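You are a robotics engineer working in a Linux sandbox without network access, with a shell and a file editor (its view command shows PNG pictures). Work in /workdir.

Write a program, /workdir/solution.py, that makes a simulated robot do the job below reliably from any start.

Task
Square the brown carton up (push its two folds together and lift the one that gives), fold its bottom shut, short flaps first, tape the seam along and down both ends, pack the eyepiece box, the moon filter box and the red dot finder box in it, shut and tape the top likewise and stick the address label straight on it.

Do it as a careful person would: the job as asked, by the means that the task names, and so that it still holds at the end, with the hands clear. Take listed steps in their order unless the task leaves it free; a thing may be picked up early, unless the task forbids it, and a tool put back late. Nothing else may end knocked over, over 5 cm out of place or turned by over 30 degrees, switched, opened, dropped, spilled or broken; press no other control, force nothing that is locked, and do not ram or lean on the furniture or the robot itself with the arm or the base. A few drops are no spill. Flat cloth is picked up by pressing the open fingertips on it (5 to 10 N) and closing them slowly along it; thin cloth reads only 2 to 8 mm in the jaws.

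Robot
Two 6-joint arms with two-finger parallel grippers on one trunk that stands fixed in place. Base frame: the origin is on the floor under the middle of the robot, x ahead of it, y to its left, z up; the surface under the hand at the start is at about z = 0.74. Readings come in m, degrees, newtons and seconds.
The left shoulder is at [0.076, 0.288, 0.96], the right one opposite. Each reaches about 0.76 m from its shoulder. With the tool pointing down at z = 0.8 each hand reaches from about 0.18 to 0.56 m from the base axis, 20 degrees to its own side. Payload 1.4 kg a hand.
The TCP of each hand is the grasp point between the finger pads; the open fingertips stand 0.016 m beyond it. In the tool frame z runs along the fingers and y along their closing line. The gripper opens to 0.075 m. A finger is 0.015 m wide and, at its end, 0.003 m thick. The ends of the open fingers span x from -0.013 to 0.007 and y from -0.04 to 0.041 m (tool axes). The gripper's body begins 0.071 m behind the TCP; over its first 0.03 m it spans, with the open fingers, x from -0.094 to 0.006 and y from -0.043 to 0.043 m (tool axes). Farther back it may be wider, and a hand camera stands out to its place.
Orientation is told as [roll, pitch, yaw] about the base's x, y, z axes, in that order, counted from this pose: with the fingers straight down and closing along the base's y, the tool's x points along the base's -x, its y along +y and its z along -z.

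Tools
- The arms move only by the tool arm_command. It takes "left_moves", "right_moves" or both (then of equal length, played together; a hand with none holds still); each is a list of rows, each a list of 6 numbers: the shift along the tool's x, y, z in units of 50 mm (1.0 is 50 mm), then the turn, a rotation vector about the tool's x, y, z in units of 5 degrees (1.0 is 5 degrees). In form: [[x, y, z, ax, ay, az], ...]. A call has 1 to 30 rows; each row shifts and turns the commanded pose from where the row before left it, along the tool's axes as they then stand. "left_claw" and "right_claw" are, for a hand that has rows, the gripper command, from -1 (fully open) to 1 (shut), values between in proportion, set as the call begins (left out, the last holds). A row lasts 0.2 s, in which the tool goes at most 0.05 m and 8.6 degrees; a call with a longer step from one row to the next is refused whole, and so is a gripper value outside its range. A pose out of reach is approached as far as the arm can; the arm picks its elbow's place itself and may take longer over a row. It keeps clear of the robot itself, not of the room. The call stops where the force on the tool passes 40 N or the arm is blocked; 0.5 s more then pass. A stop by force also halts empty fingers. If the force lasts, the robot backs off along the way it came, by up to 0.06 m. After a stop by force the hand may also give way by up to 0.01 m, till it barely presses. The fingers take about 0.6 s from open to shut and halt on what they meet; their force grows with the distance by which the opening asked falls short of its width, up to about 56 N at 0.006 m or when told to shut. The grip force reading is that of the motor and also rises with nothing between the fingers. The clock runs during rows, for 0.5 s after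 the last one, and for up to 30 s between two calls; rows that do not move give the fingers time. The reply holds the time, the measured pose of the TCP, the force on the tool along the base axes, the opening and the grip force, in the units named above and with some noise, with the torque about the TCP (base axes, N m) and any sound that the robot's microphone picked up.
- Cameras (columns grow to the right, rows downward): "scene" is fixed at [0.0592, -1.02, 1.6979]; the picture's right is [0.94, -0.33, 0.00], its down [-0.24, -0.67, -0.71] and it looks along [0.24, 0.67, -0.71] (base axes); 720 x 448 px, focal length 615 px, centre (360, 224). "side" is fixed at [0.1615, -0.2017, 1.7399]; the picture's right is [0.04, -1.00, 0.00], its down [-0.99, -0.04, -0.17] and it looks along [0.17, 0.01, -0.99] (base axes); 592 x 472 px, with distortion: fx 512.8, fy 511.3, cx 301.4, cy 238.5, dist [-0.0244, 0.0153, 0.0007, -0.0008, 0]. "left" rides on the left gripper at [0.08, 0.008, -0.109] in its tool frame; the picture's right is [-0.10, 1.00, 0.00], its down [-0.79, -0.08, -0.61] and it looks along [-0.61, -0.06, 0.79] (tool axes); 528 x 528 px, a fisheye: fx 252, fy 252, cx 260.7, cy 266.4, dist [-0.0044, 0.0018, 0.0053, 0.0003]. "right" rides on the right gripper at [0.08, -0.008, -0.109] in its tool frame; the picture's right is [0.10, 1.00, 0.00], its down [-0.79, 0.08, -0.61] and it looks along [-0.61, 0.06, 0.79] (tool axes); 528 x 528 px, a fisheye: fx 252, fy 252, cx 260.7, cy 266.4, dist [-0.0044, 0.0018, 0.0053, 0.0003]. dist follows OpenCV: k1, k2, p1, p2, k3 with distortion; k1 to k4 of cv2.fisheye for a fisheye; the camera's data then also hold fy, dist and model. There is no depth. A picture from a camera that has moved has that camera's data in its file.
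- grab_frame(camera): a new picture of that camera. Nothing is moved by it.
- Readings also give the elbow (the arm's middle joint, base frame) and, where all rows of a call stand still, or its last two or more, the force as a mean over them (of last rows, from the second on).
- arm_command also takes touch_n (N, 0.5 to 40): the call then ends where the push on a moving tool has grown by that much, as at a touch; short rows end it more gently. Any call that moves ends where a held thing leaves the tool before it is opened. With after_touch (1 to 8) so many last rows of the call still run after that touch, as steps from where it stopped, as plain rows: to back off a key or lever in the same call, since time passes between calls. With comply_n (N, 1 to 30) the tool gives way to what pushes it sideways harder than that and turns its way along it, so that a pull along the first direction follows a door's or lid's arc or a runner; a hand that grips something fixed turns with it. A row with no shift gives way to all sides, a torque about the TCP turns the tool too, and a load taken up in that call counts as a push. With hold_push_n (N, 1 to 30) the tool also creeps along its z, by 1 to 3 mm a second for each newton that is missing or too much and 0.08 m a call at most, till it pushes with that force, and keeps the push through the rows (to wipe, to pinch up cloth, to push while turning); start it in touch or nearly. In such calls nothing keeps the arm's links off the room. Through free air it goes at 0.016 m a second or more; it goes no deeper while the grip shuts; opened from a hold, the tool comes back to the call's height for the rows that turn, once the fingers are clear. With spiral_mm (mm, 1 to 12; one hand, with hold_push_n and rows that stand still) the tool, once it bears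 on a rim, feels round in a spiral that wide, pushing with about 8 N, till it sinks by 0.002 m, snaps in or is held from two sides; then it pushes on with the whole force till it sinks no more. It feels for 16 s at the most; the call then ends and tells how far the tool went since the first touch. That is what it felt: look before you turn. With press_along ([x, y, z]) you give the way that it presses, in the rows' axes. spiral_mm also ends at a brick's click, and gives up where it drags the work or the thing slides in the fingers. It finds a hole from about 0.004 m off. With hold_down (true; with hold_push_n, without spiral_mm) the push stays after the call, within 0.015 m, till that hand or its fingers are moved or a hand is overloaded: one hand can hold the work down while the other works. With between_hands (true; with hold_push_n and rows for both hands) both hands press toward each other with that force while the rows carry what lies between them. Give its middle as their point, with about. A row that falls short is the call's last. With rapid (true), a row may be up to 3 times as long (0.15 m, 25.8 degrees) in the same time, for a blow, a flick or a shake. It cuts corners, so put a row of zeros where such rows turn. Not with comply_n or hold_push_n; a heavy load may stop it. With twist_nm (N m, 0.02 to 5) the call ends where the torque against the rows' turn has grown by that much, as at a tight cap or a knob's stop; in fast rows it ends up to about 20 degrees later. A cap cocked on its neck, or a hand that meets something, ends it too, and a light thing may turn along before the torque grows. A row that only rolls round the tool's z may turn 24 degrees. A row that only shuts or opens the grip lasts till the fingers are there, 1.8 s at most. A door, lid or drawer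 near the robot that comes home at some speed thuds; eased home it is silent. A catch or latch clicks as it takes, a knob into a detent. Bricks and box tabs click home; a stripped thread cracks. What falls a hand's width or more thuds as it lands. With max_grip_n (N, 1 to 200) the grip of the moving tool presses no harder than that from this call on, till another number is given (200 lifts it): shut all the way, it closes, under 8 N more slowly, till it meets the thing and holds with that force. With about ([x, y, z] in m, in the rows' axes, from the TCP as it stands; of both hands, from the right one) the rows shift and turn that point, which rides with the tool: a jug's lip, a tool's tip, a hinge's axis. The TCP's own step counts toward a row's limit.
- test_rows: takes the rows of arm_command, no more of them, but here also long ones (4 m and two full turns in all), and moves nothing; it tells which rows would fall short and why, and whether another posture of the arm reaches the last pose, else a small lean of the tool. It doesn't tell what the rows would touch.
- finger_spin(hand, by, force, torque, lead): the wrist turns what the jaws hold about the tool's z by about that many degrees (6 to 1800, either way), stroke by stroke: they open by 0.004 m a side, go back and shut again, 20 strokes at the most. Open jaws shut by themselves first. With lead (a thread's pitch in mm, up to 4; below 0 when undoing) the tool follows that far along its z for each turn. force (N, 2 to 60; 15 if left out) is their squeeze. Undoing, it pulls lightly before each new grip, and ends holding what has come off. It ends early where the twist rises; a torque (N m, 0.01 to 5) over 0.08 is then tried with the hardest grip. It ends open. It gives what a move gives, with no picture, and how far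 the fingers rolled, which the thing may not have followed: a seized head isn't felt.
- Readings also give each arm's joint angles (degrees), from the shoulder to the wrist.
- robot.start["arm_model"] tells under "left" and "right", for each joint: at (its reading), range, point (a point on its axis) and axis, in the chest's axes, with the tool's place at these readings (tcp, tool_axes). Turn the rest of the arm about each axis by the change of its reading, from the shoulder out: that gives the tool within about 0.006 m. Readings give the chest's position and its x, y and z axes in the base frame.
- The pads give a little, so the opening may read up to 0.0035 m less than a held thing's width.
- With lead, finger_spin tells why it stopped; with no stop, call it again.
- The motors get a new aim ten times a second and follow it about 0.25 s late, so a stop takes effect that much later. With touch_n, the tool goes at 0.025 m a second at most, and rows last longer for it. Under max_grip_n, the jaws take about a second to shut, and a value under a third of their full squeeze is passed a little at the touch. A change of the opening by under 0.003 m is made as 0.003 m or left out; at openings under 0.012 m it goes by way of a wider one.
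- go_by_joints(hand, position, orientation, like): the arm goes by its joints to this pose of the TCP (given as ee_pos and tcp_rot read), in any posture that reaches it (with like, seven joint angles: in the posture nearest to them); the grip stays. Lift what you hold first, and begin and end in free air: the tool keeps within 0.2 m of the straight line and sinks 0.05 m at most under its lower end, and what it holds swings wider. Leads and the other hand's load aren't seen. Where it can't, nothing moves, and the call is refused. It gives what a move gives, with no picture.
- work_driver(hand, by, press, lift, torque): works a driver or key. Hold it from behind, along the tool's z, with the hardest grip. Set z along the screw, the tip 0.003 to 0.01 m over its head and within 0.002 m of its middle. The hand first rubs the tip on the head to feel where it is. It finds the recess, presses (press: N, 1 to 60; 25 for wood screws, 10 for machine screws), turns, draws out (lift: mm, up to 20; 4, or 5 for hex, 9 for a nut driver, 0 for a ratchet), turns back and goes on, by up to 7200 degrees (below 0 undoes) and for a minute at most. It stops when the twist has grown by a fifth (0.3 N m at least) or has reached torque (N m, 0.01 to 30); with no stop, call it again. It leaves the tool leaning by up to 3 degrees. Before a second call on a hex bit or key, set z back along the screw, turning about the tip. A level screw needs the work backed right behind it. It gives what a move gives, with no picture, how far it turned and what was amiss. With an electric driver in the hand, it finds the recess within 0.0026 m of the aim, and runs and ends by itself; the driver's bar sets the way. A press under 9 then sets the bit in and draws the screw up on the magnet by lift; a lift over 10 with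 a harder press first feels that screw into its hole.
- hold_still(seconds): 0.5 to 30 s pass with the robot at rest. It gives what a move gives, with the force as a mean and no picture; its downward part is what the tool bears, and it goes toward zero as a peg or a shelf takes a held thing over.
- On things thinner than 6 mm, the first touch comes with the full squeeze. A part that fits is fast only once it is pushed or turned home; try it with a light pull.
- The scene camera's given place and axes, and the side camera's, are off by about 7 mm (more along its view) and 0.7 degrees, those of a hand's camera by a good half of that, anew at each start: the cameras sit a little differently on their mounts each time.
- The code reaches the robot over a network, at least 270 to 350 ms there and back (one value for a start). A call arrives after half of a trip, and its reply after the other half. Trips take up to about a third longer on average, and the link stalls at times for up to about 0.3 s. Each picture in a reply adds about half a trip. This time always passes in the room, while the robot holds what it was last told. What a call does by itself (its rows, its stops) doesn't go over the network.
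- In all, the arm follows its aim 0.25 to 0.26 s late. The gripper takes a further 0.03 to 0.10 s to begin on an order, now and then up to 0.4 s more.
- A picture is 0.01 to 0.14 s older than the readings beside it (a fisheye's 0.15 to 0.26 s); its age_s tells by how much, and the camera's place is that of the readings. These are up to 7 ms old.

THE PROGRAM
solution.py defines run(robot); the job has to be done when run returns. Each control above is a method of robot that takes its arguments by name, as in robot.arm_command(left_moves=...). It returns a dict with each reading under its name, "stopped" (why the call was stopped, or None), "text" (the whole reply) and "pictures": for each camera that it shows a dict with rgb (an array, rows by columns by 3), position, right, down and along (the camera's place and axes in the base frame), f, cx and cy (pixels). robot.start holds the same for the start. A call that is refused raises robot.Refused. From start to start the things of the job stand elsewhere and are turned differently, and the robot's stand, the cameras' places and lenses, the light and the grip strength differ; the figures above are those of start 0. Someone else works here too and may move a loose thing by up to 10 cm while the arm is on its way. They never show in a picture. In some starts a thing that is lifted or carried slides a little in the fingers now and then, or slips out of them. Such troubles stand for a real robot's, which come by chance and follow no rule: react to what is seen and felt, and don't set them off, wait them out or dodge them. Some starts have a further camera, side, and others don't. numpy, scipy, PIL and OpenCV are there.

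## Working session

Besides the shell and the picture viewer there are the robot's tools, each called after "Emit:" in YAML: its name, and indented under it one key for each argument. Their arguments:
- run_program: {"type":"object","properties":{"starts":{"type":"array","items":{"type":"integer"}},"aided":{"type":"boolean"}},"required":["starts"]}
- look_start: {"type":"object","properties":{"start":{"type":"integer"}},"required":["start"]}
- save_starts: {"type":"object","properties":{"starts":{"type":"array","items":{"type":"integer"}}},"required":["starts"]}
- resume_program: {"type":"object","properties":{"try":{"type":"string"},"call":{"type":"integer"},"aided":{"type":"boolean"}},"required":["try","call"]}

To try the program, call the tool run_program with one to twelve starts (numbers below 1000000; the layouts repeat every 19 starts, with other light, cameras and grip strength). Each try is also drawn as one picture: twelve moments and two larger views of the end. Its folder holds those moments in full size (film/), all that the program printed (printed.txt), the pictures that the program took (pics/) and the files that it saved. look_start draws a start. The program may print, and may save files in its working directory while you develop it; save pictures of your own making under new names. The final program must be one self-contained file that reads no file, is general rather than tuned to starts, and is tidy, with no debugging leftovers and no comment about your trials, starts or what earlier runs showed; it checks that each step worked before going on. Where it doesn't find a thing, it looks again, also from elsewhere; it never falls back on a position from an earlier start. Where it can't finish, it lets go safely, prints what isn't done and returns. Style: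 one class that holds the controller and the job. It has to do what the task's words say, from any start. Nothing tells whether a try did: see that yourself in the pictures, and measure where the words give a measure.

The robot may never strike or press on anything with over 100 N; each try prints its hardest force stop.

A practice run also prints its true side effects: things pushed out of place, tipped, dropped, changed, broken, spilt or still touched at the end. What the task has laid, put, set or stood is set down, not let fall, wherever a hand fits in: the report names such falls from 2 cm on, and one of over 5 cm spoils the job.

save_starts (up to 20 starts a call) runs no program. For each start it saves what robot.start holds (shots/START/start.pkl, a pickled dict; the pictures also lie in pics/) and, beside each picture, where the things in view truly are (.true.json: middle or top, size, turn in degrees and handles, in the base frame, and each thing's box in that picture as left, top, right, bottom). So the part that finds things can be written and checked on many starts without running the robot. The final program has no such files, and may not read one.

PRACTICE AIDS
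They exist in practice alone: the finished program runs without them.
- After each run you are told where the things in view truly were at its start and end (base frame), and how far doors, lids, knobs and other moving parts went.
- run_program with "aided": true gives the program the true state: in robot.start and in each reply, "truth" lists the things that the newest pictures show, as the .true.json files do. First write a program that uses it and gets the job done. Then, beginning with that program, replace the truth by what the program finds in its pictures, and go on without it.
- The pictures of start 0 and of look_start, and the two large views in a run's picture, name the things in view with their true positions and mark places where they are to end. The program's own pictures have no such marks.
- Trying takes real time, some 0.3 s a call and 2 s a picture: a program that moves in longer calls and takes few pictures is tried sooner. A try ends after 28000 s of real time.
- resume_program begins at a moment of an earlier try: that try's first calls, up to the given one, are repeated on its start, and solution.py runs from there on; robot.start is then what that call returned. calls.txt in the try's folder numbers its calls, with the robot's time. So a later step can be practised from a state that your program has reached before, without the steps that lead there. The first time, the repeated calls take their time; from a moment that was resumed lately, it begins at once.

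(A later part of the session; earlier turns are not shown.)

```bash
cd /workdir; wc -l src/*.py; cat src/a_geometry.py src/b_things.py src/d_planning.py
```

```text
  198 src/a_geometry.py
  114 src/b_things.py
  359 src/c_vision.py
  187 src/d_planning.py
  312 src/e_strokes.py
  295 src/f_control.py
  428 src/g_job.py
 1893 total
"""Erects a flat carton, tapes its bottom, packs it, tapes its top and labels it.

Lengths are in metres, forces in newtons, joint angles in radians and all other angles in degrees.
"""
import copy
import itertools
from collections import namedtuple

import cv2
import numpy as np
from scipy.interpolate import interp1d
from scipy.sparse.csgraph import dijkstra
from scipy.spatial.transform import Rotation, Slerp

X, Y, Z = np.eye(3)
LEFT, RIGHT = HANDS = ("left", "right")
SIDE, OTHER = {LEFT: 1, RIGHT: -1}, {LEFT: RIGHT, RIGHT: LEFT}
TABLE = 0.74


# ---------------------------------------------------------------- geometry

Box = namedtuple("Box", "centre half axes")


def vec(*values):
    return np.array(values, float)


def norm(v):
    return np.linalg.norm(v, axis=-1)


def dot(a, b):
    return (a * b).sum(-1)


def unit(v):
    return v / (norm(v)[..., None] + 1e-12)


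def cos(degrees):
    return np.cos(np.radians(degrees))


def sin(degrees):
    return np.sin(np.radians(degrees))


def heading(yaw):
    return vec(cos(yaw), sin(yaw), 0)


def turn(axis, degrees):
    return Rotation.from_rotvec(np.multiply.outer(np.radians(degrees), axis)).as_matrix()


def wrapped(degrees, period=360):
    return (degrees + period / 2) % period - period / 2


def block(centre, size, axes=np.eye(3)):
    return Box(vec(*centre), vec(*size) / 2, axes)


def placed(boxes, origin, axes):
    return [Box(origin + axes @ box.centre, box.half, axes @ box.axes) for box in boxes]


def distance(points, boxes):
    """Signed distance from each point to the nearest box."""
    points = np.asarray(points, np.float32)
    nearest = np.full(points.shape[:-1], 1.0, np.float32)
    flat = points.reshape(-1, 3).T
    for centre, half, axes in boxes:
        beyond = np.abs(np.float32(axes.T) @ flat - np.float32(centre @ axes)[:, None]) - np.float32(half)[:, None]
        gap = np.sqrt((np.maximum(beyond, 0) ** 2).sum(0)) + np.minimum(beyond.max(0), 0)
        nearest = np.minimum(nearest, gap.reshape(nearest.shape))
    return nearest


def hidden(points, eye, boxes):
    """Whether a box stands between the eye and each point."""
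    result = np.zeros(len(points), bool)
    for centre, half, axes in boxes:
        start, way = (eye - centre) @ axes, (points - eye) @ axes + 1e-12
        inner = np.maximum(half - 0.0002, 0)
        near, far = (-inner - start) / way, (inner - start) / way
        enter, leave = np.minimum(near, far).max(1), np.maximum(near, far).min(1)
        result |= (enter < leave) & (enter < 1) & (leave > 0)
    return result


# ---------------------------------------------------------------- the arms

JOINT_RANGE = np.radians([[-148, 173], [-88, 118], [2, 175], [-88, 88], [2, 178], [-118, 118]])
JOINT_STIFFNESS = vec(80, 80, 80, 10, 10, 10)
UPPER_ARM, FOREARM, FOREARM_KINK = 0.264, 0.2522, np.radians(13.75)
TOOL_DOWN = np.diag([-1.0, 1.0, -1.0])
TIP = 0.016
OPEN = 0.075

Arm = namedtuple("Arm", "tcp axes pivots spindles")


def forward(hand, joints):
    """The tool's pose and each joint's place and axis, for one or many sets of joint angles."""
    side = SIDE[hand]
    q = np.moveaxis(joints, -1, 0)[..., None]
    out = X * np.cos(q[0]) - side * Y * np.sin(q[0])
    across = np.cross(Z, out)

    def pitched(angle):
        return out * np.sin(angle) + Z * np.cos(angle)

    base = vec(0.06, 0.3 * side, 0.96) + 0 * out
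    shoulder = base + 0.02 * out
    elbow = shoulder + UPPER_ARM * pitched(q[1])
    wrist = elbow + FOREARM * pitched(q[1] + q[2] - FOREARM_KINK)
    link = pitched(q[1] + q[2] + q[3])
    head = wrist + 0.074 * link
    z = link * np.sin(q[4]) - side * across * np.cos(q[4])
    unrolled = np.cross(across, link)
    x = unrolled * np.cos(q[5]) - side * np.cross(z, unrolled) * np.sin(q[5])
    return Arm(head + 0.1663 * z + 0.044 * x, np.stack([x, np.cross(z, x), z], -1),
               np.stack([base, shoulder, elbow, wrist, head, head], -2),
               np.stack([-side * Z + 0 * out, across, across, across, -side * unrolled, -side * z], -2))


def inverse(hand, tcp, axes):
    """Joint angles for one or many tool poses; NaN where the arm is too short."""
    side = SIDE[hand]
    x, z = axes[..., 0], axes[..., 2]
    head = tcp - 0.1663 * z - 0.044 * x - vec(0.06, 0.3 * side, 0.96)
    out = unit(head * vec(1, 1, 0))
    across = np.cross(Z, out)
    pitch = (np.arctan2(dot(z, out), z[..., 2]) + 1) % (2 * np.pi) - 1
    reach, rise = dot(head, out) - 0.02 - 0.074 * np.sin(pitch), head[..., 2] - 0.074 * np.cos(pitch)
    with np.errstate(invalid="ignore"):
        bend = np.arccos((reach ** 2 + rise ** 2 - UPPER_ARM ** 2 - FOREARM ** 2) / (2 * UPPER_ARM * FOREARM))
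    lift = np.arctan2(reach, rise) - np.arctan2(FOREARM * np.sin(bend), UPPER_ARM + FOREARM * np.cos(bend))
    unrolled = np.cross(across, out * np.sin(pitch)[..., None] + Z * np.cos(pitch)[..., None])
    return np.stack([-side * np.arctan2(out[..., 1], out[..., 0]), lift, bend + FOREARM_KINK,
                     pitch - lift - bend - FOREARM_KINK, np.arccos(np.clip(-side * dot(z, across), -1, 1)),
                     -side * np.arctan2(dot(x, np.cross(z, unrolled)), dot(x, unrolled))], -1)


def leeway(joints):
    """Degrees to the nearest joint limit or to the stretched elbow."""
    room = np.minimum(joints - JOINT_RANGE[:, 0], JOINT_RANGE[:, 1] - joints)
    room[..., 2] -= FOREARM_KINK + 0.1
    return np.degrees(np.nan_to_num(room.min(-1), nan=-1))


def levers(arm, point):
    """How fast a point on the hand moves with each joint."""
    return np.cross(arm.spindles, point[..., None, :] - arm.pivots)


def fingertip(axes, way, width=0.0):
    """The fingertips' foremost point along a way, from the TCP."""
    corners = [(x, y * (width / 2 + 0.003), TIP) for x in (-0.013, 0.007) for y in (-1, 1)]
    corners = vec(*corners) @ np.swapaxes(axes, -1, -2)
    weight = np.exp(corners @ unit(way) / 0.0007)[..., None]
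    return (weight * corners).sum(-2) / weight.sum(-2)


def hand_spheres(hand, width):
    """Spheres (x, y, z, radius; tool frame) that fill the fingers, the gripper's body and the camera."""
    spheres = []
    for depth, count in ((0.08, 2), (0.18, 3), (0.3, 3), (0.45, 4), (0.62, 4), (0.8, 5), (1.0, 5)):
        radius = 0.0015 + 0.0115 * depth
        for x, side in itertools.product(np.linspace(0.007 - radius, -0.007 - 0.080 * depth ** 1.25, count), (-1, 1)):
            spheres.append((x, side * (width / 2 + radius), 0.0145 - 0.0725 * depth, min(radius, 0.013 + 0.05 * x)))
    spheres += [(x, y, -0.074, 0.014) for x in np.linspace(-0.008, -0.081, 4) for y in np.linspace(-0.034, 0.034, 4)]
    spheres += [(-0.044, 0, z, 0.03) for z in (-0.1, -0.135, -0.17)]
    spheres += [(x, 0.008 * SIDE[hand], -0.113, 0.011) for x in np.linspace(0.005, 0.065, 6)]
    return vec(*spheres, (0.088, 0.008 * SIDE[hand], -0.117, 0.019))


def arm_spheres(hand, joints, tool):
    """Centres and radii of spheres that fill the whole arm, with the given ones on its tool."""
    arm = forward(hand, joints)
    base, shoulder, elbow, wrist, head, _ = np.moveaxis(arm.pivots, -2, 0)
    across, outward = arm.spindles[..., 1, :], SIDE[hand] * arm.spindles[..., 4, :]
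    knee = elbow + 0.058 * np.cross(unit(wrist - elbow), across) + 0.014 * unit(wrist - elbow)
    hinge = (elbow + knee) / 2 + 0.02 * unit(wrist - elbow)
    links = [(head + 0.045 * outward, head + 0.072 * outward, 2, 0.034), (wrist, head + 0.05 * outward, 2, 0.036),
             (knee, wrist, 7, 0.04), (hinge - 0.04 * across, hinge + 0.04 * across, 2, 0.05), (shoulder, elbow, 6, 0.045),
             (base - 0.045 * Z, base - 0.09 * Z, 2, 0.055)]
    centres = [np.linspace(start, end, count, axis=-2) for start, end, count, _ in links]
    radii = [np.full(count, radius) for _, _, count, radius in links]
    carried = arm.tcp[..., None, :] + tool[:, :3] @ np.swapaxes(arm.axes, -1, -2)
    return np.concatenate([carried] + centres, -2), np.concatenate([tool[:, 3]] + radii)


MOUNT = block((0.03, 0, 0.8175), (0.284, 0.864, 0.079))


# ---------------------------------------------------------------- the things

LENGTH, WIDTH, HEIGHT, FLAP, PLY = 0.21, 0.15, 0.101, 0.075, 0.0035
HINGE = (0.051, 0.047)
GOODS = {"red dot finder box": ((0.04, 0.1, 0.04), "orange"),
         "eyepiece box": ((0.044, 0.075, 0.044), "blue"),
         "moon filter box": ((0.045, 0.05, 0.025), "green")}
BOARD = (0.19, 0.12, 0.009)
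LABEL = (0.076, 0.114, 0.0006)
BUTT, REEL, ROLLER = vec(-0.14, -0.017, 0), vec(0.036, 0.01, 0), vec(0.1415, -0.05, 0)


def carton_parts(corner, *flaps):
    """Four walls, four upper flaps and four lower flaps, each four in the order -y, +x, +y, -x."""
    half_side = WIDTH / 2 * heading(corner)
    corners = [x * LENGTH / 2 * X + y * half_side for x, y in ((-1, -1), (1, -1), (1, 1), (-1, 1))]
    parts = [None] * 12
    for i in range(4):
        start, end = corners[i], corners[(i + 1) % 4]
        middle, along, span = (start + end) / 2, unit(end - start), norm(end - start)
        out = vec(along[1], -along[0], 0)
        parts[i] = block(middle + out * PLY / 2, (span, PLY, HEIGHT), np.column_stack([along, -out, Z]))
        for index, up in ((i, Z), (4 + i, -Z)):
            way, face = up * cos(flaps[index]) - out * sin(flaps[index]), out * cos(flaps[index]) + up * sin(flaps[index])
            parts[4 + index] = block(middle + HINGE[i % 2] * up + FLAP / 2 * way + PLY / 2 * face,
                                     (span - 0.008, PLY, FLAP), np.column_stack([along, face, way]))
    return parts


def drum(centre, radius, height, count):
    width = 2 * radius * np.tan(np.pi / 2 / count)
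    return [block(centre, (2 * radius, width, height), turn(Z, 180 * i / count)) for i in range(count)]


def solid(*size):
    return [block((0, 0, 0), size)]


def gun_parts():
    return [block((-0.088, -0.017, 0), (0.128, 0.02, 0.03)), *drum(REEL, 0.052, 0.047, 6),
            *drum(REEL, 0.035, 0.053, 5), block(ROLLER, (0.022, 0.022, 0.052))]


def feeder_parts():
    return [block((0, 0, 0), LABEL), block((0, 0.029, -0.039), (0.117, 0.107, 0.072))]


def sign_parts():
    return [block((0.074, 0, 0.128), (0.002, 0.418, 0.296), turn(Y, 30))]


def table_parts():
    return [block((0.5, -0.4, -0.02), (1.0, 1.6, 0.04))]


class Thing:
    """Boxes with a state: x, y, z, yaw, pitch, roll and the numbers that its shape depends on."""

    def __init__(self, parts, position, yaw=0, pitch=0, roll=0, shape=(), colour=None):
        self.parts, self.colour = parts, colour
        self.state = vec(*position, yaw, pitch, roll, *shape)

    @property
    def centre(self):
        return self.state[:3].copy()

    @property
    def yaw(self):
        return self.state[3]

    @property
    def axes(self):
        return Rotation.from_euler("ZYX", self.state[3:6], degrees=True).as_matrix()

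    @property
    def boxes(self):
        return placed(self.parts(*self.state[6:]), self.centre, self.axes)

    def changed(self, index, values):
        other = copy.copy(self)
        other.state = self.state.copy()
        other.state[index] = values
        return other

    def posed(self, centre, axes):
        return self.changed(slice(6), np.r_[centre, Rotation.from_matrix(axes).as_euler("ZYX", degrees=True)])


class Outline:
    """Points along the edges of a thing, which follow it when its state changes."""

    def __init__(self, thing, step):
        boxes, rows = thing.boxes, []
        for (index, box), axis in itertools.product(enumerate(boxes), range(3)):
            count = int(2 * box.half[axis] / step + 0.3)
            along, first, second = np.roll(np.eye(3), -axis, 0)
            for a, b, i in itertools.product((-first, first), (-second, second), range(count)):
                rows.append((index, a + b + along * ((2 * i + 1) / count - 1), along, a, b))
        self.owner = np.array([row[0] for row in rows])
        self.local = np.array([row[1:] for row in rows])
        points = self.of(thing)[:, 0]
        free = np.all([(self.owner == i) | (distance(points, [box]) > 0.0001) for i, box in enumerate(boxes)], 0)
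        self.owner, self.local = self.owner[free], self.local[free]

    def of(self, thing):
        """For each point: its place, the way of its edge and the normals of the two faces that meet there."""
        centres, halves, axes = (np.array(column)[self.owner] for column in zip(*thing.boxes))
        edges = self.local.copy()
        edges[:, 0] *= halves
        edges = edges @ np.swapaxes(axes, 1, 2)
        edges[:, 0] += centres
        return edges



# ---------------------------------------------------------------- planning

ZERO = np.zeros(3)
JOINT_TRAVEL = vec(0.45, 0.4, 0.3, 0.33, 0.33, 0.3)
FEASIBLE = 30

# The point to be at. With a way, the fingertips lead along it; work holds the boxes of the thing being worked on.
Step = namedtuple("Step", "point way force twist work", defaults=(None, ZERO, np.eye(3), ()))


def orientations(step, spins):
    """Orientations of the tool, evenly spread between straight down and level."""
    return np.concatenate([turn(heading(azimuth), lean) @ turn(Z, np.arange(0, 360, 360 / spins)) @ TOOL_DOWN
                           for lean in np.arange(0, 89, step)
                           for azimuth in np.linspace(0, 360, max(1, int(360 * sin(lean) / step)), endpoint=False)])


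ANY = orientations(9, 24)


def apart(axes, other):
    """The angle between orientations."""
    return np.degrees(np.arccos(np.clip(((axes * other).sum((-1, -2)) - 1) / 2, -1, 1)))


def clearance(spheres, boxes):
    """The gap from each of an arm's spheres to the boxes. The last eight, above the elbow, can only meet the other arm."""
    centres, radii = spheres
    gaps = distance(centres, boxes) - radii
    gaps[..., -8:] = 1
    return gaps


def between_spheres(own, other):
    """For each of the own spheres the gap to the nearest of the others."""
    (a, own_radii), (b, other_radii) = own, other
    a, b = np.float32(a), np.float32(b)
    squares = (a * a).sum(-1)[..., None] + (b * b).sum(-1)[..., None, :] - 2 * a @ np.swapaxes(b, -1, -2)
    return (np.sqrt(np.abs(squares)) - np.float32(other_radii)).min(-1) - own_radii


class Hand:
    """A hand with its opening and what it holds: a thing, given in the tool's frame, of some weight."""

    def __init__(self, name, calibration, width=0.0, held=None, weight=0.0):
        self.name, self.calibration, self.width, self.held, self.weight = name, calibration, width, held, weight
        self.tool = hand_spheres(name, width)
        if held:
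            points = Outline(held, 0.03).of(held)[:, 0]
            self.tool = np.vstack([self.tool, np.c_[points, np.full(len(points), 0.002)]])

    def set(self, width, held=None, weight=0.0):
        return Hand(self.name, self.calibration, width, held, weight)

    def spheres(self, joints):
        return arm_spheres(self.name, joints, self.tool)

    def order(self, joints):
        """The readings to ask for, so that the joints truly stand so under the load."""
        if self.held:
            arm = forward(self.name, joints)
            joints = joints + levers(arm, arm.tcp + arm.axes @ self.held.centre) @ Z * self.weight / JOINT_STIFFNESS
        return joints - self.calibration.offsets(self.name)


class Reach:
    """A hand that is to pass through steps, in one of the orientations offered, with a point of its tool."""

    def __init__(self, hand, steps, offered, dislike=0, at=ZERO, berth=0.012):
        self.hand, self.steps, self.offered, self.at, self.berth = hand, steps, offered, at, berth
        self.dislike = dislike + np.zeros(len(offered))
        self.axes, self.bias, self.cost = offered[0] if len(offered) == 1 else None, ZERO, np.inf

    def prefer(self, joints):
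        """Prefers the orientations in which the first step is a short way from these joint angles."""
        way = norm((self.joints(self.steps[0], self.offered)[0] - joints) * JOINT_TRAVEL)
        self.dislike = self.dislike + np.nan_to_num(way / 0.6) ** 2

    def working_point(self, step, axes):
        return axes @ self.at if step.way is None else fingertip(axes, step.way, self.hand.width)

    def joints(self, step, axes=None):
        """The joint angles at the step, and those from which the soft joints give way to them under its force."""
        axes, point = step.twist @ (self.axes if axes is None else axes), step.point + self.bias
        joints = inverse(self.hand.name, point - self.working_point(step, axes), axes)
        return joints, joints + levers(forward(self.hand.name, joints), point) @ step.force / JOINT_STIFFNESS

    def strain(self):
        """What each orientation costs by dislike, by nearness to the joints' limits and by giving way."""
        cost, fit = np.full(len(self.offered), np.inf), np.flatnonzero(self.dislike < FEASIBLE)
        room, lag = np.full(len(fit), 90.0), np.zeros(len(fit))
        for step in self.steps:
            joints, pushing = self.joints(step, self.offered[fit])
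            order = self.hand.order(pushing)
            room = np.minimum(room, np.minimum(leeway(self.hand.order(joints)), leeway(order) + 3))
            lag = np.maximum(lag, norm(forward(self.hand.name, order).tcp - forward(self.hand.name, joints).tcp))
            fit, room, lag = fit[room > 4], room[room > 4], lag[room > 4]
        cost[fit] = self.dislike[fit] + (np.maximum(18 - room, 0) / 6) ** 2 + (np.maximum(lag - 0.085, 0) / 0.022) ** 2
        return cost

    def crowding(self, axes, boxes, others):
        """By how much the hand comes too near to the boxes, the work and the other arm, for each orientation."""
        worst = np.zeros(len(axes))
        for i in range(max(len(places) for places in [self.steps] + others)):
            step = self.steps[min(i, len(self.steps) - 1)]
            spheres = self.hand.spheres(self.joints(step, axes)[0])
            berth = np.clip(0.13 * norm(spheres[0] - step.point) - 0.003, -0.003, self.berth)
            lack = berth - clearance(spheres, boxes + list(step.work))
            for places in others:
                lack = np.maximum(lack, self.berth - between_spheres(spheres, places[min(i, len(places) - 1)]))
            worst = np.maximum(worst, lack.max(-1))
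        return worst

    def choose(self, strain, boxes, others):
        order, best = np.argsort(strain), (FEASIBLE, None)
        for chunk in np.split(order, [8, 32, *range(96, len(order), 128)]):
            chunk = chunk[strain[chunk] < best[0] - 0.05]
            if len(chunk):
                cost = strain[chunk] + (self.crowding(self.offered[chunk], boxes, others) / 0.003) ** 2
                best = min(best, (cost.min(), self.offered[chunk[cost.argmin()]]), key=lambda pair: pair[0])
        return best


def plan(reaches, boxes, parked=()):
    """Gives each reach its orientation and returns the cost, which is infinite if they cannot be done."""
    strains, least = {reach: reach.strain() for reach in reaches}, np.inf
    for order in itertools.permutations(reaches):
        others, choices = [[spheres] for spheres in parked], {}
        for reach in order:
            cost, axes = reach.choose(strains[reach], boxes, others)
            if axes is None:
                break
            choices[reach] = cost, axes
            others.append([reach.hand.spheres(reach.joints(step, axes)[0]) for step in reach.steps])
        if not choices:
            break
        if len(choices) == len(reaches) and sum(cost for cost, _ in choices.values()) < least:
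            least = sum(cost for cost, _ in choices.values())
            for reach in reaches:
                reach.cost, reach.axes = choices[reach]
    return least


def resampled(path, count):
    lengths = np.r_[0, np.cumsum(norm(np.diff(path, axis=0) * JOINT_TRAVEL) + 1e-9)]
    return np.transpose([np.interp(np.linspace(0, lengths[-1], count), lengths, joint) for joint in np.transpose(path)])


def route(hand, start, goal, boxes, other, berth):
    """Joint angles that lead the hand through free air from start to goal, or None."""
    def gaps(joints):
        spheres = hand.spheres(joints)
        return spheres[0], np.minimum(clearance(spheres, boxes), between_spheres(spheres, other))

    def free(joints):
        centres, gap = gaps(joints)
        needed = np.min([0.1 * norm(centres - place) + room - 0.004 for place, room in ends], 0)
        return (gap > np.minimum(needed, berth)).all(-1)

    ends, nodes, chance = [gaps(start), gaps(goal)], [], np.random.default_rng(0)
    for arm in (forward(hand.name, start), forward(hand.name, goal)):
        for back, up in ((0.04, 0), (0.09, 0), (0, 0.05), (0, 0.11), (0, 0.18), (0.05, 0.05), (0.07, 0.12)):
            nodes.append(inverse(hand.name, arm.tcp - back * arm.axes[:, 2] + up * Z, arm.axes))
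    high = [nodes[3], nodes[10], start, goal, inverse(hand.name, vec(0.3, 0.3 * SIDE[hand.name], 1.05), TOOL_DOWN)]
    high = np.array([node for node in high if np.isfinite(node).all()])
    scatter = chance.dirichlet(np.full(len(high), 0.5), 120) @ high + chance.normal(0, 0.2, (120, 6))
    nodes = np.vstack([nodes, scatter])
    nodes = nodes[leeway(hand.order(nodes)) > 3]
    nodes = np.vstack([start, goal, nodes[free(nodes)][:60]])
    lengths, checked = norm((nodes[:, None] - nodes) * JOINT_TRAVEL) + 0.03, set()
    while len(checked) < 400:
        before, path = dijkstra(lengths, indices=1, return_predecessors=True)[1], [0]
        if before[0] < 0:
            break
        while path[-1] != 1:
            path.append(before[path[-1]])
        for edge in zip(path, path[1:]):
            if edge not in checked:
                checked.add(edge)
                if not free(np.linspace(*nodes[list(edge)], int(lengths[edge] / 0.018) + 2)).all():
                    lengths[edge] = lengths[edge[::-1]] = np.inf
                    break
        else:
            return nodes[path]
    return None
```

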